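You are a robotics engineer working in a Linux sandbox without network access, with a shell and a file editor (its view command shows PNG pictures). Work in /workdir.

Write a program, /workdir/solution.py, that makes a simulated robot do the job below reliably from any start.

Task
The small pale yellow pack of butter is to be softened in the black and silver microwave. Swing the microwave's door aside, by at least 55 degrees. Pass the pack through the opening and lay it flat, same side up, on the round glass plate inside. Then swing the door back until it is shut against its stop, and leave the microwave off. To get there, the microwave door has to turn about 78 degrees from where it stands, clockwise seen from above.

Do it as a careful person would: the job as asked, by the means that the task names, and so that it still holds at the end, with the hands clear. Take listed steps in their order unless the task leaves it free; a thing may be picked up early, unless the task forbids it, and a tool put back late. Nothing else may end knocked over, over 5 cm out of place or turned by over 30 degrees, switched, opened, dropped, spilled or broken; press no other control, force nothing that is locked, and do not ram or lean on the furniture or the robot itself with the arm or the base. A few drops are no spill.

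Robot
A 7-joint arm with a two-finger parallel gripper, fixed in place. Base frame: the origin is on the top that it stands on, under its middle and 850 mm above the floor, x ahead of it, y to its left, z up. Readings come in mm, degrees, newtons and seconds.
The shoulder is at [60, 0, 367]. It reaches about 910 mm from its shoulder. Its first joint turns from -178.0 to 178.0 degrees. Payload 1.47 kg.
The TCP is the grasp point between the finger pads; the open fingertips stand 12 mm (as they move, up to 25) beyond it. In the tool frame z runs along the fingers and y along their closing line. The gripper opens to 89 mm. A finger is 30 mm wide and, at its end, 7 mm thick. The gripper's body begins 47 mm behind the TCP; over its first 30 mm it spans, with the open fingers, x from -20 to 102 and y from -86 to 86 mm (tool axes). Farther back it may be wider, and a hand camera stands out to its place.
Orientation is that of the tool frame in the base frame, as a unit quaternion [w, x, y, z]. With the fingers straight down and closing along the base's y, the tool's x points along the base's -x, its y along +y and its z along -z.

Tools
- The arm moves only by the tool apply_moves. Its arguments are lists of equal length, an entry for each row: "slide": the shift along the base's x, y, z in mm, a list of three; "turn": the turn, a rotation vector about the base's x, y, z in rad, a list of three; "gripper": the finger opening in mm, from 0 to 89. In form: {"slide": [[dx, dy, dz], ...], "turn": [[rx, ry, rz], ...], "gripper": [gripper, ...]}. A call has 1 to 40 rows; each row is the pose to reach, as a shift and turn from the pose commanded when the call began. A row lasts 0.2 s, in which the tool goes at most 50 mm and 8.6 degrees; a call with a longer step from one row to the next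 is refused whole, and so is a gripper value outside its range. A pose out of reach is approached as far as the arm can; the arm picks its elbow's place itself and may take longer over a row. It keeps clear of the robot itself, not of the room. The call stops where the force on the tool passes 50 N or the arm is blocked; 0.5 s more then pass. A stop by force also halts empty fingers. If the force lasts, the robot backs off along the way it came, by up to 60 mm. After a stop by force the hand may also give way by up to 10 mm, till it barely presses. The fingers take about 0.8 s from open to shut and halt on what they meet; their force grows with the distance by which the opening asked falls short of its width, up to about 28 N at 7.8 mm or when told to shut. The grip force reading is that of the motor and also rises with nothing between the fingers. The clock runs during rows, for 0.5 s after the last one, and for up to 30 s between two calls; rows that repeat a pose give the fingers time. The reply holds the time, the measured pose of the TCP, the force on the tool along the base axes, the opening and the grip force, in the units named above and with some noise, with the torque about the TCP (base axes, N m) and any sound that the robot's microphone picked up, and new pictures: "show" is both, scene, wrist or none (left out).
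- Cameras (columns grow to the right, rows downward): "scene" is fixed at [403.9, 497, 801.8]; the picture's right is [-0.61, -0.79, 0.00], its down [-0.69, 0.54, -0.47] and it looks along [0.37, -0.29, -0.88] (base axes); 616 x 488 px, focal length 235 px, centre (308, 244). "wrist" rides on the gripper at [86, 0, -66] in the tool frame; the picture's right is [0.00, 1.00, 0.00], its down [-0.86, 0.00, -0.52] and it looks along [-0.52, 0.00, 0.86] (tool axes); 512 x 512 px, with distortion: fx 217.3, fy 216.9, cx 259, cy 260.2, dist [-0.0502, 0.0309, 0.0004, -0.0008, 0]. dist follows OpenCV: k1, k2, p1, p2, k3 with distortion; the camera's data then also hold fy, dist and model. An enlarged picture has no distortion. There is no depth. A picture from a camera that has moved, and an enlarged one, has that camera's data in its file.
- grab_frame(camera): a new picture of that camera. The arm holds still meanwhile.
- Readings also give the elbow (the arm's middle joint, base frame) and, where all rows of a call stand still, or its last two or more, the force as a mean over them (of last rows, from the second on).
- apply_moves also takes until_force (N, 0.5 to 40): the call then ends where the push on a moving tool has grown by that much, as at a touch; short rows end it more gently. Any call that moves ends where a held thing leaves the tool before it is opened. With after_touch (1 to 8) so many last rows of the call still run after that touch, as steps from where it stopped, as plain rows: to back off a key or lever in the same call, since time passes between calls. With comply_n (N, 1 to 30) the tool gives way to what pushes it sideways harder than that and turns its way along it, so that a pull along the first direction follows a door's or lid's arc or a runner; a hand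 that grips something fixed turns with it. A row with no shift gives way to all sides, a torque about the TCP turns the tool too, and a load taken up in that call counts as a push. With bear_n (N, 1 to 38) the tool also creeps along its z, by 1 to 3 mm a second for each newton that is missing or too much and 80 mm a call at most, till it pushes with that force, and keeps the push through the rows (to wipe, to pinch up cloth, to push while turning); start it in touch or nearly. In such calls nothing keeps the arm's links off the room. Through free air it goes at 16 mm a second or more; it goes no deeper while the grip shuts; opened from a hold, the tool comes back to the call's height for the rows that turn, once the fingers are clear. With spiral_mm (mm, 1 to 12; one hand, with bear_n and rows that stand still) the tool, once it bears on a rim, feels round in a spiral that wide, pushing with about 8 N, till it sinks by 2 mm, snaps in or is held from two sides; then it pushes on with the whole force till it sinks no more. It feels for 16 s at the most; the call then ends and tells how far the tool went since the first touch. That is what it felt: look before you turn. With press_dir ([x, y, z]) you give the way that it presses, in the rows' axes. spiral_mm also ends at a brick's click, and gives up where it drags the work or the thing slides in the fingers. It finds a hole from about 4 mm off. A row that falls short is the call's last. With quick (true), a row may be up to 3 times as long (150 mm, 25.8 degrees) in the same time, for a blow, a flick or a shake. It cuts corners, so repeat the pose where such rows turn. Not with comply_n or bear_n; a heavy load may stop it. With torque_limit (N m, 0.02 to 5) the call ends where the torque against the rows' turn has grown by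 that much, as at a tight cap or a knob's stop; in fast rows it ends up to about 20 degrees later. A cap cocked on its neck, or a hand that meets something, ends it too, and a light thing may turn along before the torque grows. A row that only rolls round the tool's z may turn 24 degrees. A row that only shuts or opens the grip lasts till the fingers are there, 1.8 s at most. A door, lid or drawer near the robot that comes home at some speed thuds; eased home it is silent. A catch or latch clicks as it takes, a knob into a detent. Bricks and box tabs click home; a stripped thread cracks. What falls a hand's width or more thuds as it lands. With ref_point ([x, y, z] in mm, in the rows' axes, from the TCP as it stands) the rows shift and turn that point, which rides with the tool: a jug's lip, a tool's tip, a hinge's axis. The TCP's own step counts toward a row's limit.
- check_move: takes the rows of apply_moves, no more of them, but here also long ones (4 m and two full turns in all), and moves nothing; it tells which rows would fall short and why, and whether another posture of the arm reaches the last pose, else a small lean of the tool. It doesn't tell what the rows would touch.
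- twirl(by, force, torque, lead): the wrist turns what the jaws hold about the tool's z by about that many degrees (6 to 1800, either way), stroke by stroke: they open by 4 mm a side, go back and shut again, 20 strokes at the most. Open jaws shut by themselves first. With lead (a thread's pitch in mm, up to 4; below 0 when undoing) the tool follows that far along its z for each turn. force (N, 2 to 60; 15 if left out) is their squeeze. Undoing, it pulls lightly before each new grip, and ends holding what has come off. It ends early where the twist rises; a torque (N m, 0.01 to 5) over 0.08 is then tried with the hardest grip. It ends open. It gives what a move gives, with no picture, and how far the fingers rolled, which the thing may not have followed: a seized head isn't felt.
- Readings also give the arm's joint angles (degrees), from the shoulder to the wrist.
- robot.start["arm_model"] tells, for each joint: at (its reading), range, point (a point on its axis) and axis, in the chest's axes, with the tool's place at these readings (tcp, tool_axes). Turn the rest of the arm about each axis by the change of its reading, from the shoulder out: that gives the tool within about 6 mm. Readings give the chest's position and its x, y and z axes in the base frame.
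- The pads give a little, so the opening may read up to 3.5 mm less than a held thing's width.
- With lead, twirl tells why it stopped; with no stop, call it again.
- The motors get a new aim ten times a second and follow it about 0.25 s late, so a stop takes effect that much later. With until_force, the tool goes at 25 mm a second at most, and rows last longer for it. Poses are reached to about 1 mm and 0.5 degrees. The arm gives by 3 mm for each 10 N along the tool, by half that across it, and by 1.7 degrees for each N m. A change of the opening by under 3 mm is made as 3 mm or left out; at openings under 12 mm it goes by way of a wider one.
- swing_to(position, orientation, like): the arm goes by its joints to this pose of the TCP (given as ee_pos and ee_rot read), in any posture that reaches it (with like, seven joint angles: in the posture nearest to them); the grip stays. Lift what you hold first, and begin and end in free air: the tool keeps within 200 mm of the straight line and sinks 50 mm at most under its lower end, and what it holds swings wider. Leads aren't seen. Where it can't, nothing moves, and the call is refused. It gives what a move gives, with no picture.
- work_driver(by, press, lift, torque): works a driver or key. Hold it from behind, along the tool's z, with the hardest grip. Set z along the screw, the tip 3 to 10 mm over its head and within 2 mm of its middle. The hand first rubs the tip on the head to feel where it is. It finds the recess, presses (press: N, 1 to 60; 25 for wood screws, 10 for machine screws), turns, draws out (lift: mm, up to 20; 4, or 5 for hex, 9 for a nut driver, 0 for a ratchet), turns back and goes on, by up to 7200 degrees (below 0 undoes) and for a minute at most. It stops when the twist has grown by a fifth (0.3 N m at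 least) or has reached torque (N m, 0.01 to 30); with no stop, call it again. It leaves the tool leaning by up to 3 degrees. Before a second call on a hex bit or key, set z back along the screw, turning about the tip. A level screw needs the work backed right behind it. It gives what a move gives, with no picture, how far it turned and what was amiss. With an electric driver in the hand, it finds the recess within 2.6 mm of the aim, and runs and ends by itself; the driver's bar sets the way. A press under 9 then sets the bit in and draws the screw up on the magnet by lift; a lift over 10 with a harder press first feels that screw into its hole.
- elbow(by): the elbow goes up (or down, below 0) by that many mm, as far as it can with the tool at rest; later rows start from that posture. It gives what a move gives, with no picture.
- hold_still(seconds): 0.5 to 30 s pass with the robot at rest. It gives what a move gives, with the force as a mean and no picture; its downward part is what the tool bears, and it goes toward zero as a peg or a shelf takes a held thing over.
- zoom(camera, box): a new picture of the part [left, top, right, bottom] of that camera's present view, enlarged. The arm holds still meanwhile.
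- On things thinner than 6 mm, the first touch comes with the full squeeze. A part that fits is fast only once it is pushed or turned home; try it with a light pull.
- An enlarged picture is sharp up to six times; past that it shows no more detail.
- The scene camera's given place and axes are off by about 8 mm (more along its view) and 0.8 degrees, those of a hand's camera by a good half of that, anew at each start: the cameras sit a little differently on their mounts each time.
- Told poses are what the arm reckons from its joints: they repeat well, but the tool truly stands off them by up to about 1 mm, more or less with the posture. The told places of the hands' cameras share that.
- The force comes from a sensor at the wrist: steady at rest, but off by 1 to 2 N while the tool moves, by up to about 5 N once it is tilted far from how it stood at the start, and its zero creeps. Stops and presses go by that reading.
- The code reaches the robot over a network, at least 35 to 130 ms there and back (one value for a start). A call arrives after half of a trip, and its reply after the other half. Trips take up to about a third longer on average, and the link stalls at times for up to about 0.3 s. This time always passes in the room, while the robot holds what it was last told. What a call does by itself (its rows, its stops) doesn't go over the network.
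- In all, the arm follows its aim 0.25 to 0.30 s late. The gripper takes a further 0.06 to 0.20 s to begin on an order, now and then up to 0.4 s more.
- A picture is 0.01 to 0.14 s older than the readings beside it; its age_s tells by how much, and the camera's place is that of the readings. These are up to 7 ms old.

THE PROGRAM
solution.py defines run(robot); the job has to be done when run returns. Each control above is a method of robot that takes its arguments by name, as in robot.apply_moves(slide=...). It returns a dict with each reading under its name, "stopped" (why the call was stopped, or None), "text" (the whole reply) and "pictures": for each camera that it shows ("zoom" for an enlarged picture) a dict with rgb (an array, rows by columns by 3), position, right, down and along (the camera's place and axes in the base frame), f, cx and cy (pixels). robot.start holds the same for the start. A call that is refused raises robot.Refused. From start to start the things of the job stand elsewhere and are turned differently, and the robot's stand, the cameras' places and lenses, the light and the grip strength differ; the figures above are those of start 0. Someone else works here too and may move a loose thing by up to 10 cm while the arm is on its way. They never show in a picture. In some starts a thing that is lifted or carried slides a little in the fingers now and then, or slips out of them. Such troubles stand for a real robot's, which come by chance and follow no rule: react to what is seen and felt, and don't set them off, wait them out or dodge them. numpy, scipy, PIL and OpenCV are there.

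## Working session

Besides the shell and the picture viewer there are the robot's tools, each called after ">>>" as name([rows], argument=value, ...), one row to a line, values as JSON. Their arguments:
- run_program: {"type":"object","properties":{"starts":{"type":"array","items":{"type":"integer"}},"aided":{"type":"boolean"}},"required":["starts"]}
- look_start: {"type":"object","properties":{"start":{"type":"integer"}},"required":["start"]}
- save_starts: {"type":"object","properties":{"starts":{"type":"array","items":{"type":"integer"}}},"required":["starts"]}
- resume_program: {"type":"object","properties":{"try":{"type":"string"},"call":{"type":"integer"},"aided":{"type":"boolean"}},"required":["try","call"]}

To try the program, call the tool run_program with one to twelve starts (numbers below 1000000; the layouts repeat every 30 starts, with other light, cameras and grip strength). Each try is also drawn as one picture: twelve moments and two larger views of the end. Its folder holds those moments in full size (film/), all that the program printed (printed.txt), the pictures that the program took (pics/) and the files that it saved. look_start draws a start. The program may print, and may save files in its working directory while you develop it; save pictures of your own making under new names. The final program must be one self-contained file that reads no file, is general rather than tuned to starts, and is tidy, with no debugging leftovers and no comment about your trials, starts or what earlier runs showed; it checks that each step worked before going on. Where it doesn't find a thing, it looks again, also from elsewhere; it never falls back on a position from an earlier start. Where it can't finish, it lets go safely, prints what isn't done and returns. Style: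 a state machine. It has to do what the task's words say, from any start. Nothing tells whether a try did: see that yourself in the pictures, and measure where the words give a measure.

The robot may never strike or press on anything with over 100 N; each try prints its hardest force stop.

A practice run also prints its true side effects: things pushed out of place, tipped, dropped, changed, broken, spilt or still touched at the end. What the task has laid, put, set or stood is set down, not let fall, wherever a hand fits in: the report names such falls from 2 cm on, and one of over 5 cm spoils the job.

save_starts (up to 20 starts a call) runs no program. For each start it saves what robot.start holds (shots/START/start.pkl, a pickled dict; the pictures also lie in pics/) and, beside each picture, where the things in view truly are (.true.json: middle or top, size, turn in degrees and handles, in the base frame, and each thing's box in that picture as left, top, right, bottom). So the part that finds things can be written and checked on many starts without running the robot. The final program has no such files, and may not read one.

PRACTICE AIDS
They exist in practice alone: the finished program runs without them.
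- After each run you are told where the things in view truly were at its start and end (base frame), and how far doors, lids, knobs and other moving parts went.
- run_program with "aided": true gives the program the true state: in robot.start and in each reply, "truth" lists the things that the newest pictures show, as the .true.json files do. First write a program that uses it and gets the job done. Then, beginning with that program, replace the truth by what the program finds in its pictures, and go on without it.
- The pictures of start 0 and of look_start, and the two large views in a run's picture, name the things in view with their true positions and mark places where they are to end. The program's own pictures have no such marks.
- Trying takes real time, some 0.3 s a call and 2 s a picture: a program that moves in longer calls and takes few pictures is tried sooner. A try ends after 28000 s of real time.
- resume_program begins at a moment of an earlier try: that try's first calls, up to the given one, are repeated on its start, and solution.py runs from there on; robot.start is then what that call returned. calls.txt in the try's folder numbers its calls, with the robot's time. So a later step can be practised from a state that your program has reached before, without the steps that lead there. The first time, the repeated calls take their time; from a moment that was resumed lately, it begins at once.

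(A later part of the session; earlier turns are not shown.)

View /workdir/view/m.png

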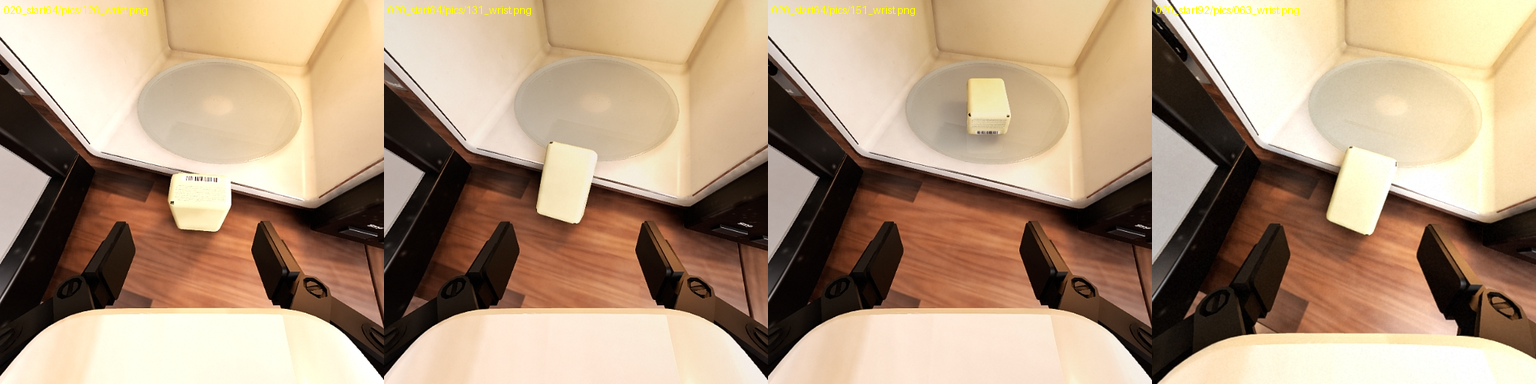

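```bash
cd /workdir && cat parts/*.py > solution.py && wc -l parts/*.py && cat parts/1_head.py parts/2_oven.py
```

```text
  152 parts/1_head.py
  103 parts/2_oven.py
  123 parts/3_pack.py
  162 parts/4_room.py
   68 parts/5_arm.py
  424 parts/6_job.py
   19 parts/7_debug.py
 1051 total
"""Put the pack of butter on the microwave's glass plate and shut the door.

Lengths are in mm, angles in degrees, forces in N. The oven frame has its origin
on the worktop under the door's hinge, x into the oven, y along the front away
from the handle, and z up.
"""
from collections import Counter, namedtuple

import cv2
import numpy as np
from scipy.optimize import least_squares, minimize
from scipy.spatial import cKDTree
from scipy.spatial.transform import Rotation

# The microwave, in the oven frame. A mark is a bright print on the black front.
Mark = namedtuple("Mark", "middle width height")
DISPLAY = Mark(np.array([-0.7, -432.4, 249.5]), 62.0, 25.0)
LOGO = Mark(np.array([-1.0, -181.0, 39.5]), 66.0, 12.0)
HANDLE = np.array([-38.0, -347.0, 228.0])
DIAL = np.array([-22.0, -431.0, 157.0])
PLATE, PLATE_RADIUS = np.array([194.0, -195.0, 52.0]), 150.0
FRONT_WIDTH, FRONT_HEIGHT, DOOR_WIDTH, DOOR_THICKNESS = 484.0, 290.0, 373.0, 28.0
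DOOR_OPEN = 78.0

# The pack's way, in the oven frame: round the corner, along the front, to the stage before the opening.
CORNER = np.array([-134.0, -563.0, 0.0])
LANE = np.array([[-104.0, -503.0, 0.0], [-104.0, -293.0, 0.0]])
STAGE = np.array([-79.0, -243.0, 0.0])
SILL = np.array([-15.0, -205.0, 20.0])
REST = np.array([-224.0, -293.0, 380.0])

PACK = np.array([100.0, 65.0, 40.0])
TOP_GRIP_HEIGHT = 28.0
LOW_GRIP_HEIGHT, LOW_GRIP_BEHIND, LOW_GRIP_PITCH = 31.0, 24.0, 33.0

# The robot. The hand is a set of boxes in the tool frame.
UP = np.array([0.0, 0.0, 1.0])
SHOULDER, LOW_REACH = np.array([60.0, 0.0, 367.0]), 845.0
HAND_CAMERA = np.array([86.0, 0.0, -66.0])
OPEN, PACK_GRIP, AROUND_HANDLE, SHUT_TIP = 89.0, 57.0, 45.0, 24.0
HAND_BODY = [[(-37, -52, -190), (37, 52, -48)], [(-55, -55, -300), (55, 55, -190)],
             [(30, -15, -125), (108, 15, -62)], [(-57, -30, -122), (-30, 30, -82)]]
OPEN_HAND = np.array(HAND_BODY + [[(-16, -57, -25), (16, 57, 16)], [(-18, -72, -40), (18, 72, -25)],
                                  [(-20, -86, -85), (20, 86, -40)]])
SHUT_HAND = np.array(HAND_BODY + [[(-16, -8, 0), (16, 8, 24)], [(-16, -14, -15), (16, 14, 0)],
                                  [(-18, -35, -30), (18, 35, -15)], [(-20, -55, -85), (20, 55, -30)]])
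HAND_IN_PICTURE = [[(0, 380), (65, 370), (125, 280), (180, 290), (185, 365), (125, 470), (0, 512)],
                   [(512, 380), (445, 370), (385, 280), (328, 290), (322, 365), (380, 470), (512, 512)],
                   [(0, 410), (512, 410), (512, 512), (0, 512)]]


# ---------------------------------------------------------------- geometry

def about_z(angle):
    return Rotation.from_euler("z", angle, degrees=True).as_matrix()


def toward(heading):
    return about_z(heading)[:, 0]


def heading_of(vector):
    return float(np.degrees(np.arctan2(vector[1], vector[0])))


def azimuth(point):
    """Heading of a point as the shoulder sees it."""
    return heading_of(point - SHOULDER)


def wrap(angle, period=360.0):
    return (angle + period / 2) % period - period / 2


def level(point, z):
    return np.array([point[0], point[1], z], float)


def aim(heading, pitch, roll=0.0):
    """Tool axes for fingers that point along a heading, pitched down, the camera on top."""
    along = np.cos(np.radians(pitch)) * toward(heading) - np.sin(np.radians(pitch)) * UP
    across = toward(heading - 90)
    return np.column_stack([np.cross(across, along), across, along]) @ about_z(roll)


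class Pose(namedtuple("Pose", "position axes")):
    """Place and axes of the tool."""

    def shifted(self, by):
        return Pose(self.position + by, self.axes)


class Frame(namedtuple("Frame", "origin yaw")):
    """Place and heading of something upright."""

    def point(self, local):
        return self.origin + np.asarray(local, float) @ about_z(self.yaw).T

    def local(self, point):
        return (np.asarray(point, float) - self.origin) @ about_z(self.yaw)

    def turned(self, angle):
        return Frame(self.origin, self.yaw + angle)


class View:
    """A picture with its camera. A mount error is a shift and a turn in the camera's own axes."""

    def __init__(self, picture, mount=np.zeros(6)):
        self.picture, self.rgb = picture, picture["rgb"]
        told = np.column_stack([picture["right"], picture["down"], picture["along"]])
        self.position = np.asarray(picture["position"]) + told @ mount[:3]
        self.axes = told @ Rotation.from_rotvec(mount[3:], degrees=True).as_matrix()
        self.focal = np.array([picture["f"], picture.get("fy", picture["f"])])
        self.centre = np.array([picture["cx"], picture["cy"]]) - 0.5
        self.dist = np.array(picture.get("dist", np.zeros(5)), float)

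    def project(self, points):
        seen = (np.asarray(points) - self.position) @ self.axes
        xy = np.clip(seen[..., :2] / np.maximum(seen[..., 2:], 1e-3), -5, 5)
        x, y = xy[..., 0], xy[..., 1]
        k1, k2, p1, p2, k3 = self.dist
        r2 = x * x + y * y
        gain = 1 + r2 * (k1 + r2 * (k2 + r2 * k3))
        bent = np.stack([x * gain + 2 * p1 * x * y + p2 * (r2 + 2 * x * x),
                         y * gain + 2 * p2 * x * y + p1 * (r2 + 2 * y * y)], -1)
        return bent * self.focal + self.centre

    def rays(self, pixels):
        pixels = np.asarray(pixels, float)
        bent = ((pixels - self.centre) / self.focal).reshape(-1, 1, 2)
        xy = cv2.undistortPoints(bent, np.eye(3), self.dist)[:, 0]
        return (np.column_stack([xy, np.ones(len(xy))]) @ self.axes.T).reshape(pixels.shape[:-1] + (3,))

    def at_height(self, pixels, z):
        """Where the rays of these pixels meet a level plane below the camera."""
        rays = self.rays(pixels)
        return self.position + rays * (z - self.position[2]) / np.minimum(rays[..., 2:], -0.02)


def sample(image, pixels):
    """Interpolated values of a one-channel image; NaN outside of it."""
    pixels = np.asarray(pixels, np.float32)
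    flat = pixels.reshape(-1, pixels.shape[-2], 2)
    values = cv2.remap(image, flat, None, cv2.INTER_LINEAR, borderValue=float("nan"))
    return values.reshape(pixels.shape[:-1])


def grid(*axes):
    return np.stack(np.meshgrid(*axes, indexing="ij"), -1)


# ---------------------------------------------------------------- finding the microwave

def whiteness(view):
    return view.rgb[..., 1:].min(-1).astype(np.float32)


def display_spots(view):
    """Places where cyan light could be the display, the brightest first."""
    rgb = view.rgb.astype(int)
    cyan = rgb[..., 1:].min(-1) - rgb[..., 0]
    glow = (cyan > 18) & (rgb[..., 2] > 100)
    count, labels = cv2.connectedComponents(cv2.dilate(glow.astype(np.uint8), np.ones((7, 7), np.uint8)))
    spots = []
    for label in range(1, count):
        rows, columns = np.nonzero(glow & (labels == label))
        spot = view.at_height([columns.mean(), rows.mean()], DISPLAY.middle[2])
        if len(rows) >= 6 and np.linalg.norm(spot - SHOULDER) < 1200:
            spots.append((cyan[rows, columns].sum(), spot))
    return [spot for _, spot in sorted(spots, key=lambda s: -s[0])[:5]]


def mark_contrast(view, white, frame, mark, shifts):
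    """How much brighter than its black ground a mark is, for each of its possible shifts."""
    along = np.linspace(-0.4, 0.4, 9) * mark.width
    inside = grid([0], along, [0]).reshape(-1, 3)
    around = np.vstack([grid([0], along[::2], [-mark.height, mark.height]).reshape(-1, 3),
                        grid([0], [-mark.width / 2 - 11, mark.width / 2 + 11], [0]).reshape(-1, 3)])
    points = mark.middle + shifts[:, None] + np.vstack([inside, around])
    values = sample(white, view.project(frame.point(points)))
    bright = np.sort(values[:, :len(inside)], 1)[:, 1:-2].mean(1)
    dark = np.sort(values[:, len(inside):], 1)[:, -4:].mean(1)
    return np.nan_to_num(bright - 1.5 * dark, nan=-255)


def best_shift(view, white, frame, mark, reach):
    steps = np.arange(-reach, reach + 1, 3.0)
    shifts = grid([0], steps, steps).reshape(-1, 3)
    contrast = mark_contrast(view, white, frame, mark, shifts)
    return contrast.max(), shifts[contrast.argmax()]


def spot_oven(view):
    """A rough oven frame from the display and the door's logo in one view, or None."""
    white = cv2.GaussianBlur(whiteness(view), (0, 0), 0.8)
    best, found = 25.0, None
    for spot in display_spots(view):
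        for yaw in heading_of(spot - view.position) + np.arange(-75, 75, 1.5):
            frame = Frame(spot - about_z(yaw) @ DISPLAY.middle, yaw)
            score = min(best_shift(view, white, frame, LOGO, 12)[0],
                        best_shift(view, white, frame, DISPLAY, 6)[0])
            if score > best:
                best, found = score, frame
    return found


def mark_pixel(view, frame, mark, reach):
    """The pixel of a mark's middle near where the frame puts it, or None."""
    white = whiteness(view)
    contrast, shift = best_shift(view, cv2.GaussianBlur(white, (0, 0), 0.8), frame, mark, reach)
    if contrast < 20:
        return None
    middle = mark.middle + shift
    half_width, half_height = mark.width / 2 + 10, mark.height / 2 + 7
    patch = grid([0], np.arange(-half_width, half_width + 0.1), np.arange(-half_height, half_height + 0.1))[0]
    for _ in range(3):
        values = np.nan_to_num(sample(white, view.project(frame.point(middle + patch))))
        weight = np.clip(values / np.percentile(values, 95) - 0.4, 0, 0.3)
        middle = middle + (patch * weight[..., None]).sum((0, 1)) / weight.sum()
    return view.project(frame.point(middle))


def fit_oven(pictures, rough):
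    """The oven frame and the hand camera's mount error that best explain the marks, or None."""
    likely_error = np.array([30, 30, 5, 3.5, 3.5, 4.5, 0.5, 0.5, 0.5])
    best = guess = np.r_[rough.origin[:2], rough.yaw, np.zeros(6)]
    sights = []

    def frame(x):
        return Frame(level(x, 0), x[2])

    def misses(x, seen):
        pixels = [View(picture, x[3:]).project(frame(x).point(mark.middle)) - pixel
                  for picture, mark, pixel in seen]
        return np.concatenate([np.ravel(pixels) / 0.5, (x - guess) / likely_error])

    for picture in pictures:
        for mark, reach in ((DISPLAY, 60), (LOGO, 24)):
            pixel = mark_pixel(View(picture, best[3:]), frame(best), mark, reach)
            if pixel is not None:
                more = sights + [(picture, mark, pixel)]
                fit = least_squares(misses, best, args=(more,))
                if np.abs(fit.fun).max() < 5:
                    best, sights = fit.x, more
    displays, logos = (sum(sight[1] is mark for sight in sights) for mark in (DISPLAY, LOGO))
    return (frame(best), best[3:]) if displays >= 3 and logos >= 2 else None


def door_edge(view, oven):
    """Where the door's top front edge shows near the handle, as x in the oven frame."""
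    across = np.arange(-45, 16, 0.5)
    strip = grid(across, np.arange(-325, -275, 2), [FRONT_HEIGHT])[:, :, 0]
    profile = sample(view.rgb[..., 0].astype(np.float32), view.project(oven.point(strip))).mean(1)
    return across[2 + np.argmax(profile[:-4] - profile[4:])]
```

```bash
cd /workdir && cat parts/3_pack.py parts/4_room.py parts/5_arm.py
```

```text
# ---------------------------------------------------------------- finding the pack

Sight = namedtuple("Sight", "contrast pack")


def log_colours(view):
    return np.log(cv2.GaussianBlur(view.rgb.astype(np.float32), (0, 0), 0.7) + 12)


def paleness(view):
    """High on the pack, low on the brown worktop."""
    red, green, blue = cv2.split(log_colours(view))
    return green - 0.4 * red


def brightness(view):
    """High on the pack, lower on the grey plate."""
    return 5 * log_colours(view)[..., 1]


def step_across(view, image, corners):
    """How much of the outline of these corners shows as a step down outward, from -1 to 1."""
    hull = cv2.convexHull(view.project(corners).astype(np.float32))[:, 0]
    edges = np.roll(hull, -1, 0) - hull
    lengths = np.linalg.norm(edges, axis=1) + 1e-6
    outward = edges[:, None, ::-1] * [1, -1] / lengths[:, None, None] * max(1.5, lengths.sum() / 110)
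    pixels = hull[:, None] + edges[:, None] * np.linspace(0.1, 0.9, 12)[:, None]
    steps = sum(sample(image, pixels - k * outward) - sample(image, pixels + k * outward) for k in (0.4, 1.0))
    return float(np.average(np.nan_to_num(np.tanh(steps / 0.6)).mean(1), weights=lengths))


def outline_contrast(view, image, pack, size):
    """How well a box at this place and its top face stand out."""
    corners = pack.point(grid([-0.49, 0.49], [-0.49, 0.49], [0.03, 0.97]).reshape(-1, 3) * size)
    return (step_across(view, image, corners) + step_across(view, image, corners[1::2])) / 2


def pale_patches(view, image, near, reach, size):
    """Rough frames of the places where a top face of this size is paler than its ground on all sides."""
    cell = 4.0
    steps = np.arange(-reach - 80, reach + 80, cell)
    places = near + grid(steps, steps, [size[2]])[:, :, 0]
    flat = sample(image, view.project(places))
    seen = np.isfinite(flat) & (np.linalg.norm(places - near, axis=-1) < reach + size[2])
    flat = np.nan_to_num(flat, nan=float(image.mean()))

    def mean_over(part):
        return cv2.filter2D(flat, -1, part / part.sum())

    offsets = grid(*[np.arange(-80, 81, cell)] * 2, [0])[:, :, 0]
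    yaws, responses = np.arange(0, 180, 15), []
    for yaw in yaws:
        x, y, _ = np.moveaxis(offsets @ about_z(yaw), -1, 0)
        long, wide = np.abs(x) < size[0] / 2, np.abs(y) < size[1] / 2
        sides = [mean_over(beside & (np.abs(way - length / 2 - 11) < 8))
                 for way, length, beside in ((x, size[0], wide), (-x, size[0], wide),
                                             (y, size[1], long), (-y, size[1], long))]
        responses.append(mean_over(long & wide) - np.sort(sides, 0)[2:].mean(0))
    response, best_yaw = np.max(responses, 0) * seen, yaws[np.argmax(responses, 0)]
    peaks = np.argwhere((response >= cv2.dilate(response, np.ones((9, 9)))) & (response > 0.03))
    peaks = sorted(map(tuple, peaks), key=lambda peak: -response[peak])[:12]
    return [Frame(level(places[peak], near[2]), best_yaw[peak]) for peak in peaks]


def looks_like_butter(view, pack, size):
    """Whether the brighter part of the top face is yellow, or bleached white by the light."""
    top = grid(np.linspace(-0.4, 0.4, 9), np.linspace(-0.4, 0.4, 7), [1]).reshape(-1, 3) * size
    channels = cv2.split(log_colours(view))
    colours = np.stack([sample(channel, view.project(pack.point(top))) for channel in channels], -1)
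    if np.isnan(colours).any():
        return False
    red, green, blue = np.median(colours[colours[:, 1] >= np.median(colours[:, 1])], 0)
    return green - red > -0.3 and (green - blue > 0.12 or green > channels[1].max() - 0.15)


def best_of(sights):
    return max(sights, key=lambda sight: sight.contrast)


def refine(contrast, roughs):
    """The best fit near the most promising of these rough sights."""
    def moved(pack, by):
        return Frame(pack.origin + level(by, 0), pack.yaw + by[2])

    options = dict(initial_simplex=np.vstack([np.zeros(3), 6 * np.eye(3)]), xatol=0.2, fatol=0.003)
    sights = [Sight(0.0, None)]
    for _, rough in sorted(roughs, key=lambda sight: -sight.contrast)[:6]:
        fit = minimize(lambda by: -contrast(moved(rough, by)), np.zeros(3), method="Nelder-Mead", options=options)
        sights.append(Sight(-fit.fun, moved(rough, fit.x)))
    return best_of(sights)


def find_pack(views, near, reach, shade=paleness, size=PACK):
    """The best box on the level of `near` and within reach of it, by all these views together."""
    images = [shade(view) for view in views]

    def contrast(pack):
        return np.mean([outline_contrast(view, image, pack, size) for view, image in zip(views, images)])

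    roughs = []
    for view, image in zip(views, images):
        for patch in pale_patches(view, image, near, reach, size):
            known = any(np.linalg.norm(patch.origin - rough.origin) < 12 for _, rough in roughs)
            if not known and looks_like_butter(view, patch, size):
                nearer = toward(heading_of(view.position - patch.origin))
                trials = [Frame(patch.origin - back * nearer, patch.yaw + turn)
                          for back in (0, 12, 24) for turn in range(0, 180, 15)]
                roughs.append(best_of(Sight(contrast(trial), trial) for trial in trials))
    return refine(contrast, roughs)


def find_leaning_pack(view, oven):
    """The best box at the sill, at the mean height of a pack with one end on the sill."""
    image = paleness(view)

    def contrast(pack):
        return outline_contrast(view, image, pack, PACK)

    places = oven.point(SILL + grid([-12, 0, 12, 24], np.arange(-80, 81, 8), [0]).reshape(-1, 3))
    trials = [Frame(place, oven.yaw + turn) for place in places for turn in (-10, 0, 10, 20, 30, 40)]
    return refine(contrast, [Sight(contrast(trial), trial) for trial in trials])


# ---------------------------------------------------------------- keeping clear of other things

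def height_map(view, others):
    """Each pixel's height, by sweeping a level plane till the other views match; NaN if low or unsure."""
    clear = np.ones(view.rgb.shape[:2], np.uint8)
    for part in HAND_IN_PICTURE:
        cv2.fillPoly(clear, [np.array(part)], 0)

    def texture(of):
        colours = log_colours(of)
        return colours - cv2.GaussianBlur(colours, (0, 0), 3)

    def local_product(a, b):
        return cv2.blur(cv2.transform(a * b, np.ones((1, 3))), (7, 7))

    size = clear.shape[::-1]
    coarse = grid(np.arange(3.5, size[0], 8), np.arange(3.5, size[1], 8)).swapaxes(0, 1)
    own, theirs = texture(view), [texture(other) for other in others]
    own_power = local_product(own, own) + 2e-3
    heights = np.r_[-900, -600, -400, -300, -200, -150, -110, -80, -60, -45, -30, -20, np.arange(-12, 220, 4.0)]
    agreement = []
    for height in heights:
        plane = view.at_height(coarse, height)
        total, count = 0, 0
        for other, image in zip(others, theirs):
            pixels = cv2.resize(other.project(plane).astype(np.float32), size)
            warped = cv2.remap(image, pixels, None, cv2.INTER_LINEAR)
            seen = cv2.remap(clear, pixels, None, cv2.INTER_NEAREST)
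            total += seen * local_product(own, warped) / np.sqrt(own_power * (local_product(warped, warped) + 2e-3))
            count += seen
        agreement.append(total / np.maximum(count, 1) * (count >= 2))
    agreement = np.array(agreement)
    best, height = agreement.max(0), heights[agreement.argmax(0)]
    sure = (best > 0.7) & (best > agreement[heights <= 8].max(0) + 0.15) & (height > 15) & (height < heights[-1])
    sure &= cv2.erode(clear, np.ones((9, 9)), borderValue=0) > 0
    return np.where(sure, height, np.nan).astype(np.float32)


def things_around(views, pack, maps=None):
    """Points on whatever stands on the worktop, but for the pack, that three views agree on."""
    maps = maps or [height_map(view, [other for other in views if other is not view]) for view in views]
    clouds = [np.zeros((0, 3))]
    for view, heights in zip(views, maps):
        rows, columns = np.nonzero(np.isfinite(heights[::2, ::2]))
        if 0 < len(rows) < 32000:
            cloud = view.at_height(2 * np.column_stack([columns, rows]), heights[2 * rows, 2 * columns][:, None])
            votes = sum(np.abs(sample(theirs, other.project(cloud).round()) - cloud[:, 2]) < 9
                        for other, theirs in zip(views, maps))
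            clouds.append(cloud[votes >= 3])
    points = np.unique(np.round(np.vstack(clouds) / 5), axis=0) * 5
    points = points[(np.abs(pack.local(points) - PACK * UP / 2) > PACK / 2 + [24, 24, 20]).any(1)]
    points = points[cKDTree(points).query_ball_point(points, 20, return_length=True) >= 14]
    return np.vstack([points, points - 15 * UP])


def oven_points(oven, door_angle):
    """Points on the microwave's control panel, side, front and open door."""
    heights = np.arange(10, FRONT_HEIGHT + 1, 14)
    panel = grid([0], np.arange(-FRONT_WIDTH, -DOOR_WIDTH, 14), heights)
    dial = DIAL + grid([0], [-20, 0, 20], [-20, 0, 20])
    side = grid(np.arange(0, 200, 14), [-FRONT_WIDTH], heights)
    front = grid([DOOR_THICKNESS], np.arange(-DOOR_WIDTH, 0, 14), heights).reshape(-1, 3)
    body = np.vstack([part.reshape(-1, 3) for part in (panel, dial, side, front)])
    return np.vstack([oven.point(body), oven.turned(-door_angle).point(front)])


def between(start, poses, step, turn):
    """The poses of a path in steps no longer than these."""
    path = []
    for end in poses:
        shift = end.position - start.position
        twist = Rotation.from_matrix(end.axes @ start.axes.T).as_rotvec(degrees=True)
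        count = int(max(1, np.ceil(np.linalg.norm(shift) / step), np.ceil(np.linalg.norm(twist) / turn)))
        for part in np.arange(1, count + 1) / count:
            path.append(Pose(start.position + part * shift,
                             Rotation.from_rotvec(part * twist, degrees=True).as_matrix() @ start.axes))
        start = end
    return path


def clearance(points, hand, poses):
    """The least distance, up to 40 mm, between the points and the hand on its way through these poses."""
    least = 40.0
    for position, axes in [poses[0]] + between(poses[0], poses[1:], 20, 15):
        local = (points - position) @ axes
        local = local[((local > hand[:, 0].min(0) - least) & (local < hand[:, 1].max(0) + least)).all(1), None]
        gaps = np.maximum(np.maximum(hand[:, 0] - local, local - hand[:, 1]), 0)
        least = np.linalg.norm(gaps, axis=-1).min(initial=least)
    return least


def outward(heading, place):
    """The same heading, counted so that turning to it from the arm's own stays in the wrist's range."""
    return azimuth(place) + wrap(heading - azimuth(place))


def beside(oven, place):
    return oven.local(place)[1] < -FRONT_WIDTH


def route_to_stage(oven, place, heading):
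    """Poses that carry the pack, held from above, low over the worktop to the front of the opening."""
    corner, stage = oven.point(CORNER), oven.point(STAGE)
    lane = [oven.point(spot) for spot in LANE]
    heading = outward(heading, place)
    if beside(oven, place):
        along = outward(oven.yaw + 90, corner)
        stops = [(corner, heading), (corner, (heading + along) / 2), (corner, along), (lane[0], along)]
        heading = along
    else:
        stops = []
    stops += [(lane[1], heading), (stage, (heading + azimuth(stage)) / 2), (stage, azimuth(stage))]
    return [Pose(level(spot, TOP_GRIP_HEIGHT + 10), aim(way, 90)) for spot, way in stops]


def among(pose, poses):
    return any(np.linalg.norm(pose.position - other.position) < 50 and np.trace(pose.axes.T @ other.axes) > 2.85
               for other in poses)


def plan_grip(points, blocked, oven, pack):
    """(clearance, pose) of the best grip on the pack from above."""
    plans = []
    for heading in (pack.yaw, pack.yaw + 180):
        if abs(wrap(heading - azimuth(pack.origin))) > 160:
            continue
        for shift in (0, -14, 14):
            pose = Pose(level(pack.origin + shift * toward(heading), TOP_GRIP_HEIGHT), aim(heading, 90))
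            path = [pose.shifted(200 * UP), pose, pose.shifted(10 * UP)]
            path += route_to_stage(oven, pose.position, heading)[:-3]
            room = 0 if among(pose, blocked) else clearance(points, OPEN_HAND, path)
            effort = abs(shift) / 3 + abs(wrap(heading - oven.yaw - 60)) / 60
            plans.append((min(room, 25) - effort, room, pose))
    return max(plans, key=lambda plan: plan[0])[1:]


def drag_entry(pose):
    return pose.shifted(8 * UP - 60 * pose.axes[:, 2])


def plan_drag(points, blocked, pack, pull):
    """The best pose of the shut fingers with their tip on the pack's top and the wrist leading the way out."""
    points = points[np.linalg.norm(points - pack.origin, axis=1) < 400]
    spots = grid([-30, -15, 0, 15, 30], [-18, -9, 0, 9, 18], [PACK[2]]).reshape(-1, 3)
    plans = []
    for swivel, lean in grid([-60, -30, 0, 30, 60], [-48, -30, 30, 48]).reshape(-1, 2):
        axes = aim(azimuth(pack.origin) + swivel, 90) @ Rotation.from_euler("x", lean, degrees=True).as_matrix()
        if axes[:, 2] @ pull > 0:
            continue
        for spot in spots:
            pose = Pose(pack.point(spot) - SHUT_TIP * axes[:, 2], axes)
            room = -100 if among(pose, blocked) else clearance(points, SHUT_HAND, [pose])
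            plans.append((min(room, 15) - np.hypot(spot[0] / 5, spot[1] / 3) - abs(swivel) / 30, pose))

    def merit_with_path(plan):
        merit, pose = plan
        path = [drag_entry(pose).shifted(150 * UP), drag_entry(pose), pose.shifted(8 * UP), pose, pose.shifted(pull)]
        return merit + min(clearance(points, SHUT_HAND, path), 15)

    return max(sorted(plans, key=lambda plan: -plan[0])[:25], key=merit_with_path)[1]


# ---------------------------------------------------------------- the arm

class Setback(Exception):
    """A step did not work."""


class Arm:
    def __init__(self, robot):
        self.robot, self.mount = robot, np.zeros(6)
        self.note(robot.start)
        self.opening = min(self.width, OPEN)

    def note(self, reply):
        w, x, y, z = reply["ee_rot"]
        self.pose = Pose(np.array(reply["ee_pos"], float), Rotation.from_quat([x, y, z, w]).as_matrix())
        self.width, self.force = reply["grip_width"], np.array(reply["wrist_force"], float)
        self.joints, self.stopped = reply["joint angles"], reply.get("stopped")
        DEBUG(self, reply)

    def lies_low(self):
        """Whether the hand is tilted to reach in, not down."""
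        return self.pose.axes[2, 0] > 0.6

    def twisted(self):
        """Whether the elbow or the wrist has rolled far out of the plain posture."""
        return max(abs(self.joints[2]), abs(self.joints[4])) > 70

    def move(self, *poses, step=40.0, **options):
        """Go through the poses in straight lines; False where the arm was stopped on its way."""
        rows = between(self.pose, poses, step, 7.5)
        for first in range(0, len(rows), 40):
            here, part = self.pose, rows[first:first + 40]
            self.note(self.robot.apply_moves(
                slide=[(row.position - here.position).tolist() for row in part],
                turn=[Rotation.from_matrix(row.axes @ here.axes.T).as_rotvec().tolist() for row in part],
                gripper=[float(self.opening)] * len(part), **options))
            if self.stopped:
                return False
        return True

    def go(self, *poses, **options):
        if not self.move(*poses, **options):
            raise Setback(self.stopped)
        if np.linalg.norm(self.pose.position - poses[-1].position) > 15:
            raise Setback("the arm fell short of its aim")

    def swing(self, pose):
        """Go through free air into the plain elbow-up posture, or in a straight line where that is refused."""
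        x, y, z, w = Rotation.from_matrix(pose.axes).as_quat()
        start, end = (outward(heading_of(axes[:, 0]), position) for position, axes in (self.pose, pose))
        posture = [azimuth(pose.position), 0, 0, 120, 0, 40, azimuth(pose.position) - end]
        try:
            self.note(self.robot.swing_to(position=pose.position.tolist(), orientation=[w, x, y, z], like=posture))
        except self.robot.Refused:
            print("swing refused")
            self.go(Pose((self.pose.position + pose.position) / 2, about_z((end - start) / 2) @ self.pose.axes), pose)
        if self.stopped:
            raise Setback(self.stopped)

    def grip(self, opening, **options):
        self.opening = opening
        self.move(self.pose, **options)

    def look(self, camera="wrist"):
        picture = self.robot.grab_frame(camera=camera)["pictures"][camera]
        return View(picture, self.mount) if camera == "wrist" else View(picture)
```

```bash
cd /workdir && cat parts/6_job.py | head -330
```

```text
# ---------------------------------------------------------------- the job

class Job:
    """A state machine: each state is a method that does one step, checks it and returns the next state."""

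    VISITS = 12

    def __init__(self, robot):
        self.robot, self.arm = robot, Arm(robot)
        self.oven = self.first_view = self.shut_edge = None
        self.handle, self.door = HANDLE, 0.0
        self.pack = self.points = self.grip_pose = None
        self.blocked = []
        self.holding = self.felt_plate = self.pushed = self.laid = self.shut = False

    def run(self):
        state, visits = self.find_oven, Counter()
        while state:
            visits[state] += 1
            if visits[state] > self.VISITS:
                break
            print("==", state.__name__)
            try:
                state = state()
            except (Setback, self.robot.Refused) as setback:
                print(f"{state.__name__}: {setback}")
                state = self.recover
        if not self.shut:
            self.give_up()

    # ---- the microwave

    def find_oven(self):
        arm = self.arm
        arm.opening = 15
        arm.go(Pose(level(arm.pose.position, 420), arm.pose.axes))
        hints = [azimuth(spot) + 15 for spot in display_spots(arm.look("scene"))[:3]]
        ahead = azimuth(arm.pose.position)
        for heading in [hint for hint in hints if abs(hint - ahead) < 80] + [ahead + by for by in (0, 40, -40, 80, -80)]:
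            arm.swing(Pose(level(SHOULDER, 420) + 445 * toward(heading), aim(heading - 20, 62, 180)))
            self.first_view = arm.look()
            self.oven = spot_oven(self.first_view)
            if self.oven:
                return self.measure_oven
        print("The microwave is nowhere to be seen.")
        return None

    def measure_oven(self):
        """Views with the camera turned both ways tell the oven's place from the camera's own error."""
        arm, rough, self.oven = self.arm, self.oven, None
        views = [self.first_view]
        for place, swivel in (((-200, -380, 380), -5), ((-174, -260, 370), 0)):
            arm.go(Pose(rough.point(place), aim(rough.yaw + swivel, 60, 180)))
            views.append(arm.look())
        arm.swing(Pose(rough.point((-184, -303, 370)), aim(rough.yaw + 5, 58)))
        views.append(arm.look())
        fit = fit_oven([view.picture for view in views], rough)
        if fit is None:
            raise Setback("the views of the microwave don't agree")
        self.oven, arm.mount = fit
        print("oven", self.oven, arm.mount)
        return self.open_door

    # ---- the door

    def handle_pose(self, angle):
        door = self.oven.turned(-angle)
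        return Pose(door.point(self.handle), aim(door.yaw, 70))

    def over_handle(self):
        self.arm.opening = AROUND_HANDLE
        self.arm.go(self.handle_pose(self.door).shifted(92 * UP))

    def take_handle(self):
        arm, pose = self.arm, self.handle_pose(self.door)
        arm.go(pose, until_force=8)
        arm.grip(0, comply_n=3)
        self.check_handle()
        self.handle = level(self.oven.turned(-self.door).local(arm.pose.position), HANDLE[2])

    def check_handle(self):
        if not 6 < self.arm.width < 20:
            raise Setback("the handle is not in the fingers")

    def turn_door(self, angle, step):
        """Lead the handle along its arc, then take up the error in the radius that the force shows."""
        arm = self.arm
        arc = np.linspace(self.door, angle, int(abs(angle - self.door) / step) + 2)[1:]
        try:
            arm.go(*map(self.handle_pose, arc))
        finally:
            self.door = wrap(heading_of(self.handle) - heading_of(self.oven.local(arm.pose.position)))
        self.check_handle()
        door = self.oven.turned(-self.door)
        pull = arm.force @ toward(door.yaw + 90)
        self.handle = level(door.local(arm.pose.position), HANDLE[2]) + [0, 0.1 * pull, 0]
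        print("door %.1f pull %.1f" % (self.door, pull), self.handle)

    def leave_handle(self):
        self.arm.grip(AROUND_HANDLE)
        self.over_handle()

    def open_door(self):
        self.over_handle()
        if self.shut_edge is None:
            self.shut_edge = door_edge(self.arm.look(), self.oven)
        self.take_handle()
        for angle, step in ((8, 1), (30, 2), (54, 2), (DOOR_OPEN, 2)):
            if angle > self.door:
                self.turn_door(angle, step)
        self.leave_handle()
        self.rest()
        return self.find_pack

    def close_door(self):
        self.over_handle()
        self.take_handle()
        for angle, step in ((54, 2), (30, 2), (8, 2), (-0.4, 0.5)):
            if angle < self.door or angle < 0:
                self.turn_door(angle, step)
        self.leave_handle()
        return self.check_door

    def check_door(self):
        gap = self.shut_edge - door_edge(self.arm.look(), self.oven)
        print("gap", gap, self.shut_edge)
        if gap > 6:
            self.door = np.degrees(gap / 300)
            return self.close_door
        self.shut = True
        self.rest()
        return None

    # ---- the pack

    def survey(self, place):
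        """Four views from above a place on the worktop, taken no farther than 220 mm beside the oven."""
        arm, views = self.arm, []
        x, y, _ = self.oven.local(place)
        place = self.oven.point((x, max(y, -FRONT_WIDTH - 220), 0))
        distance = np.linalg.norm((place - SHOULDER)[:2])
        radius = np.clip(distance, 450, 470)
        pitch = max(66, 77 + np.degrees(np.arctan2(radius - distance, 340)))
        arm.grip(OPEN)
        for ahead, left in ((45, 55), (-30, 55), (-30, -45), (45, -45)):
            camera = Frame(level(SHOULDER, 350), azimuth(place)).point((radius + ahead, left, 0))
            axes = aim(azimuth(camera), pitch)
            arm.swing(Pose(camera - axes @ HAND_CAMERA, axes))
            views.append(arm.look())
        return views

    def places_to_look(self):
        if self.pack:
            yield level(self.pack.origin, 0)
        contrast, pack = find_pack([self.arm.look("scene")], level(SHOULDER, 0), 750)
        if contrast > 0.75:
            yield pack.origin
        yield self.oven.point(CORNER - [60, 0, 0])
        yield self.oven.point(STAGE)

    def find_pack(self):
        for place in self.places_to_look():
            views = self.survey(place)
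            contrast, pack = find_pack(views, place, 330)
            print("pack", contrast, pack)
            if contrast > 0.6:
                break
        else:
            print("The pack is nowhere to be seen.")
            return None
        self.pack = pack
        if np.linalg.norm(pack.origin - place) > 130:
            return self.find_pack
        if self.staged():
            return self.regrip_pack
        self.points = np.vstack([things_around(views, pack), oven_points(self.oven, self.door)])
        room, self.grip_pose = plan_grip(self.points, self.blocked, self.oven, pack)
        print("room", room)
        return self.pick_pack if room >= 8 else self.drag_pack

    def sight_pack(self):
        """Look at the pack again from where the hand is; False if it isn't there."""
        was = self.pack
        contrast, pack = find_pack([self.arm.look()], was.origin, 130)
        print("sight", contrast, pack)
        if contrast > 0.5:
            self.pack = Frame(pack.origin, was.yaw + wrap(pack.yaw - was.yaw, 180))
        return contrast > 0.5

    def approach(self, goal, *poses):
        """Feel the way through the poses, and remember a goal whose way is blocked."""
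        self.blocked.append(goal)
        self.arm.go(*poses, until_force=6)
        self.blocked.pop()

    def drag_pack(self):
        """Draw the pack into the open with a fingertip, where the open hand has no room."""
        arm = self.arm
        goal = CORNER if beside(self.oven, self.pack.origin) else STAGE - [12, 8, 0]
        pull = self.oven.point(goal) - self.pack.origin
        pull *= min(1, 150 / np.linalg.norm(pull))
        pose = plan_drag(self.points, self.blocked, self.pack, pull)
        print("drag", pull, pose.axes[:, 2])
        entry = drag_entry(pose)
        arm.opening = 0
        arm.go(Pose(level(entry.position, 290), entry.axes), entry.shifted(60 * UP))
        self.approach(pose, entry, pose.shifted(8 * UP))
        if not arm.move(pose.shifted(-8 * UP), step=2, until_force=4):
            arm.move(arm.pose.shifted(pull), step=6, bear_n=7, press_dir=[0, 0, -1])
            self.pack = Frame(self.pack.origin + pull, self.pack.yaw)
        self.withdraw()
        return self.find_pack

    def take_pack(self):
        self.arm.grip(PACK_GRIP)
        if abs(self.arm.width - PACK[1] + 1.5) > 4:
            raise Setback("the pack is not in the fingers")
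        self.holding = True

    def carry(self, *poses, **options):
        """Move with the pack, and keep track of where it is or where it was lost."""
        arm, start = self.arm, self.arm.pose
        held = (self.pack.origin - start.position) @ start.axes
        try:
            arm.go(*poses, **options)
        finally:
            turn = heading_of(arm.pose.axes[:, 1]) - heading_of(start.axes[:, 1])
            self.pack = Frame(arm.pose.position + arm.pose.axes @ held, self.pack.yaw + turn)
        if arm.width < PACK_GRIP + 2:
            raise Setback("the pack has slipped out")

    def set_down(self, depth):
        """Lower the pack till it rests, and let go; False if nothing was felt under it."""
        arm = self.arm
        rests = not arm.move(arm.pose.shifted(-depth * UP), step=2, until_force=4) and arm.width > PACK_GRIP + 2
        arm.grip(OPEN)
        self.holding, self.pack = False, Frame(level(self.pack.origin, 0), self.pack.yaw)
        return rests

    def pick_pack(self):
        arm, pose, was = self.arm, self.grip_pose, self.pack
        arm.swing(Pose(level(pose.position, 300), pose.axes))
        arm.go(pose.shifted(130 * UP))
        self.approach(pose, pose.shifted(55 * UP))
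        seen, turn = self.sight_pack(), self.pack.yaw - was.yaw
        if not seen or np.linalg.norm(self.pack.origin - was.origin) > 10 or abs(turn) > 8:
            self.withdraw()
            return self.find_pack
        pose = Pose(self.pack.point(was.local(pose.position)), about_z(turn) @ pose.axes)
        self.approach(pose, pose.shifted(35 * UP), pose)
        self.take_pack()
        return self.stage_pack

    def stage_pack(self):
        """Set the pack down before the opening, pointing at the plate, where it can be taken from behind."""
        arm = self.arm
        offset = (self.pack.origin - arm.pose.position) @ arm.pose.axes[:, 0]
        *route, last = route_to_stage(self.oven, arm.pose.position, heading_of(arm.pose.axes[:, 0]))
        self.carry(arm.pose.shifted(10 * UP), *route, last.shifted(-offset * last.axes[:, 0]), step=25)
        self.set_down(18)
        return self.regrip_pack

    def staged(self):
        """Whether the pack lies before the opening and points into it."""
        x, y, _ = self.oven.local(self.pack.origin)
        skew = wrap(self.pack.yaw - azimuth(self.pack.origin), 180)
        return -105 < x < -15 and -270 < y < -170 and -22 < skew < 10

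    def low_grip(self, behind=LOW_GRIP_BEHIND, height=LOW_GRIP_HEIGHT, pitch=LOW_GRIP_PITCH):
        heading = azimuth(self.pack.origin)
        pack = Frame(self.pack.origin, heading + wrap(self.pack.yaw - heading, 180))
        return Pose(pack.point((-behind, 0, height)), aim(pack.yaw, pitch))

    def regrip_pack(self):
        arm, heading = self.arm, azimuth(self.pack.origin)
        back = 50 * UP - 40 * toward(heading)
        ready = self.low_grip().shifted(back)
        clear = Pose(level(arm.pose.position, max(arm.pose.position[2], 85)), arm.pose.axes)
        tilting = [] if arm.lies_low() else [Pose(ready.position, aim(heading, 60))]
        arm.go(clear, *tilting, ready)
        if arm.twisted() or not (self.sight_pack() and self.staged()):
            self.withdraw()
            return self.find_pack
        arm.go(self.low_grip().shifted(0.6 * back), self.low_grip(), until_force=6)
        self.take_pack()
        return self.lay_pack

    def reaching_in(self, x, y, z):
        """The hand goes in a little askew, which keeps the wrist off the edge of the control panel."""
        return Pose(self.oven.point((x, y, z)), aim(azimuth(self.oven.point(PLATE)) - 5.5, LOW_GRIP_PITCH))

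    def lay_pack(self):
        arm, middle = self.arm, self.oven.point(PLATE + [-5, 10, 0])
        distance = min(np.linalg.norm((middle - SHOULDER)[:2]) - LOW_GRIP_BEHIND, LOW_REACH)
        x, y, _ = self.oven.local(SHOULDER + distance * toward(azimuth(middle)))
        z = PLATE[2] + LOW_GRIP_HEIGHT + 15
        self.carry(Pose(level(arm.pose.position, z), arm.pose.axes), self.reaching_in(-60, y, z), step=20)
        self.carry(self.reaching_in(0, y, z), step=10, until_force=8)
        self.carry(self.reaching_in(x, y, z), step=20)
        self.felt_plate, self.pushed = self.set_down(22), False
        return self.check_pack

    def check_pack(self):
        """See where the pack has come to lie: on the plate, short of it, against the sill or outside."""
        self.back_out()
        view, oven = self.arm.look(), self.oven
        outside = find_pack([view], oven.point(level(SILL, 0) - [55, 15, 0]), 150)
        leaning = find_leaning_pack(view, oven)
        inside = find_pack([view], oven.point(PLATE), 130, brightness, PACK - [5, 5, 1])
        print("outside %.2f leaning %.2f inside %.2f" % (outside[0], leaning[0], inside[0]), inside.pack and (oven.local(inside.pack.origin) - PLATE), self.felt_plate)
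        seen, felt, self.felt_plate = inside.contrast > 0.55, self.felt_plate, False
        if seen:
            self.pack = inside.pack
        elif outside.contrast > 0.7:
            self.pack = outside.pack
            if self.staged():
                return self.regrip_pack
        elif leaning.contrast > 0.47:
            self.pack = leaning.pack
            return self.free_pack
        depth = oven.local(self.pack.origin)[0]
        self.laid = (seen or felt) and depth > PLATE[0] - 70
        if not self.laid and depth > SILL[0] + 30 and (seen or not self.pushed):
            return self.push_pack
        self.withdraw()
        return self.close_door if self.laid else self.find_pack

    def free_pack(self):
```

```bash
cd /workdir && cat parts/6_job.py | tail -n +331; cat parts/7_debug.py
```

```text
        """Draw a pack that leans on the sill back to the stage, and level it on the way."""
        arm, stage = self.arm, self.oven.point(STAGE)
        pitch, lean = 25, 29
        grip = self.low_grip(behind=4, height=29, pitch=pitch)
        back = -toward(heading_of(grip.axes[:, 2]))
        arm.go(grip.shifted(60 * UP + 60 * back))
        arm.go(grip.shifted(10 * UP + 30 * back), grip, until_force=6)
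        self.take_pack()
        self.carry(grip.shifted(8 * UP + 35 * back), Pose(level(stage, 60), aim(azimuth(stage), pitch)),
                   Pose(level(stage, 44), aim(azimuth(stage), pitch + lean)), step=15)
        self.set_down(24)
        return self.regrip_pack

    def push_pack(self):
        """Slide a pack that lies short of the plate's middle further in."""
        arm = self.arm
        y, z = self.oven.local(self.pack.origin)[1] - 22, PLATE[2] + LOW_GRIP_HEIGHT
        arm.opening, self.pushed = 35, True
        arm.go(self.reaching_in(-70, y, z))
        arm.go(self.reaching_in(PLATE[0] - 90, y, z), step=10, until_force=12)
        return self.check_pack

    # ---- getting clear

    def rest(self):
        """Go to a place high above the door, and into the plain posture."""
        place = self.oven.point(REST)
        pose = Pose(place, aim(azimuth(place), 80))
        if self.arm.move(pose):
            self.arm.swing(pose)

    def back_out(self):
        """Take the open hand out of the oven, to where it sees the plate."""
        arm = self.arm
        x, y, _ = self.oven.local(arm.pose.position)
        path = [Pose(self.oven.point((-84, y - 20, 130)), arm.pose.axes)]
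        if x > -30:
            path.insert(0, arm.pose.shifted(10 * UP - 60 * toward(heading_of(arm.pose.axes[:, 2]))))
        arm.opening = OPEN
        arm.go(*path)

    def withdraw(self):
        """Take the empty hand up and away from whatever it is near."""
        arm = self.arm
        if arm.lies_low():
            if self.oven.local(arm.pose.position)[0] > -80:
                self.back_out()
            place = self.oven.point(level(REST + [50, 0, 0], 200))
            arm.go(Pose(place, aim(azimuth(place), 50)))
        elif arm.pose.position[2] < 310:
            away = arm.pose.shifted(8 * UP - 50 * arm.pose.axes[:, 2] * (arm.pose.position[2] < 150))
            arm.go(away, Pose(level(away.position, 320), away.axes))
        self.rest()

    def let_go(self):
        """Open the fingers; a pack that they still hold is first set down, clear of the sill."""
        arm = self.arm
        if self.holding and arm.width > PACK_GRIP + 2:
            x, y, z = self.oven.local(arm.pose.position)
            if arm.lies_low() and -90 < x < 70:
                self.carry(Pose(self.oven.point((-90, y, z)), arm.pose.axes), step=20)
            self.set_down(z - 20)
        elif arm.opening == PACK_GRIP:
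            arm.grip(OPEN)
        elif arm.pose.position[2] > 200:
            arm.grip(AROUND_HANDLE)
        self.holding = False

    def recover(self):
        self.let_go()
        if self.oven is None:
            return self.find_oven
        if self.arm.lies_low() and self.pack and not self.laid:
            return self.check_pack
        self.withdraw()
        if self.laid:
            return self.close_door
        return self.find_pack if self.door > DOOR_OPEN - 5 else self.open_door

    def give_up(self):
        try:
            self.let_go()
            if self.oven:
                self.withdraw()
        except (Setback, self.robot.Refused) as setback:
            print(f"The hand could not get clear: {setback}")
        if not self.laid:
            print("Not done: the pack is not on the plate.")
        if self.laid or self.door > 0.5:
            print("Not done: the door is not shut.")


def run(robot):
    Job(robot).run()


np.set_printoptions(precision=1, suppress=True, linewidth=170)
LOG = []
_print = print


def print(*a):
    s = " ".join("%.2f" % x if isinstance(x, float) else
                 "(%.0f %.0f %.0f)" % (x.origin[0], x.origin[1], x.yaw) if isinstance(x, Frame) else str(x) for x in a)
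    LOG.append(s)
    open("log.txt", "a").write(s + "\n")
    if not s.startswith(("door", "==", "   ", "sight")):
        _print(s[:200])


def DEBUG(arm, reply):
    print("    %.1f" % reply["clock"], arm.pose.position, "F", arm.force, "g", arm.width, reply["finger_force"],
          np.round(reply["joint angles"]).astype(int), reply.get("heard", ""), (reply.get("stopped") or "")[:150])
```

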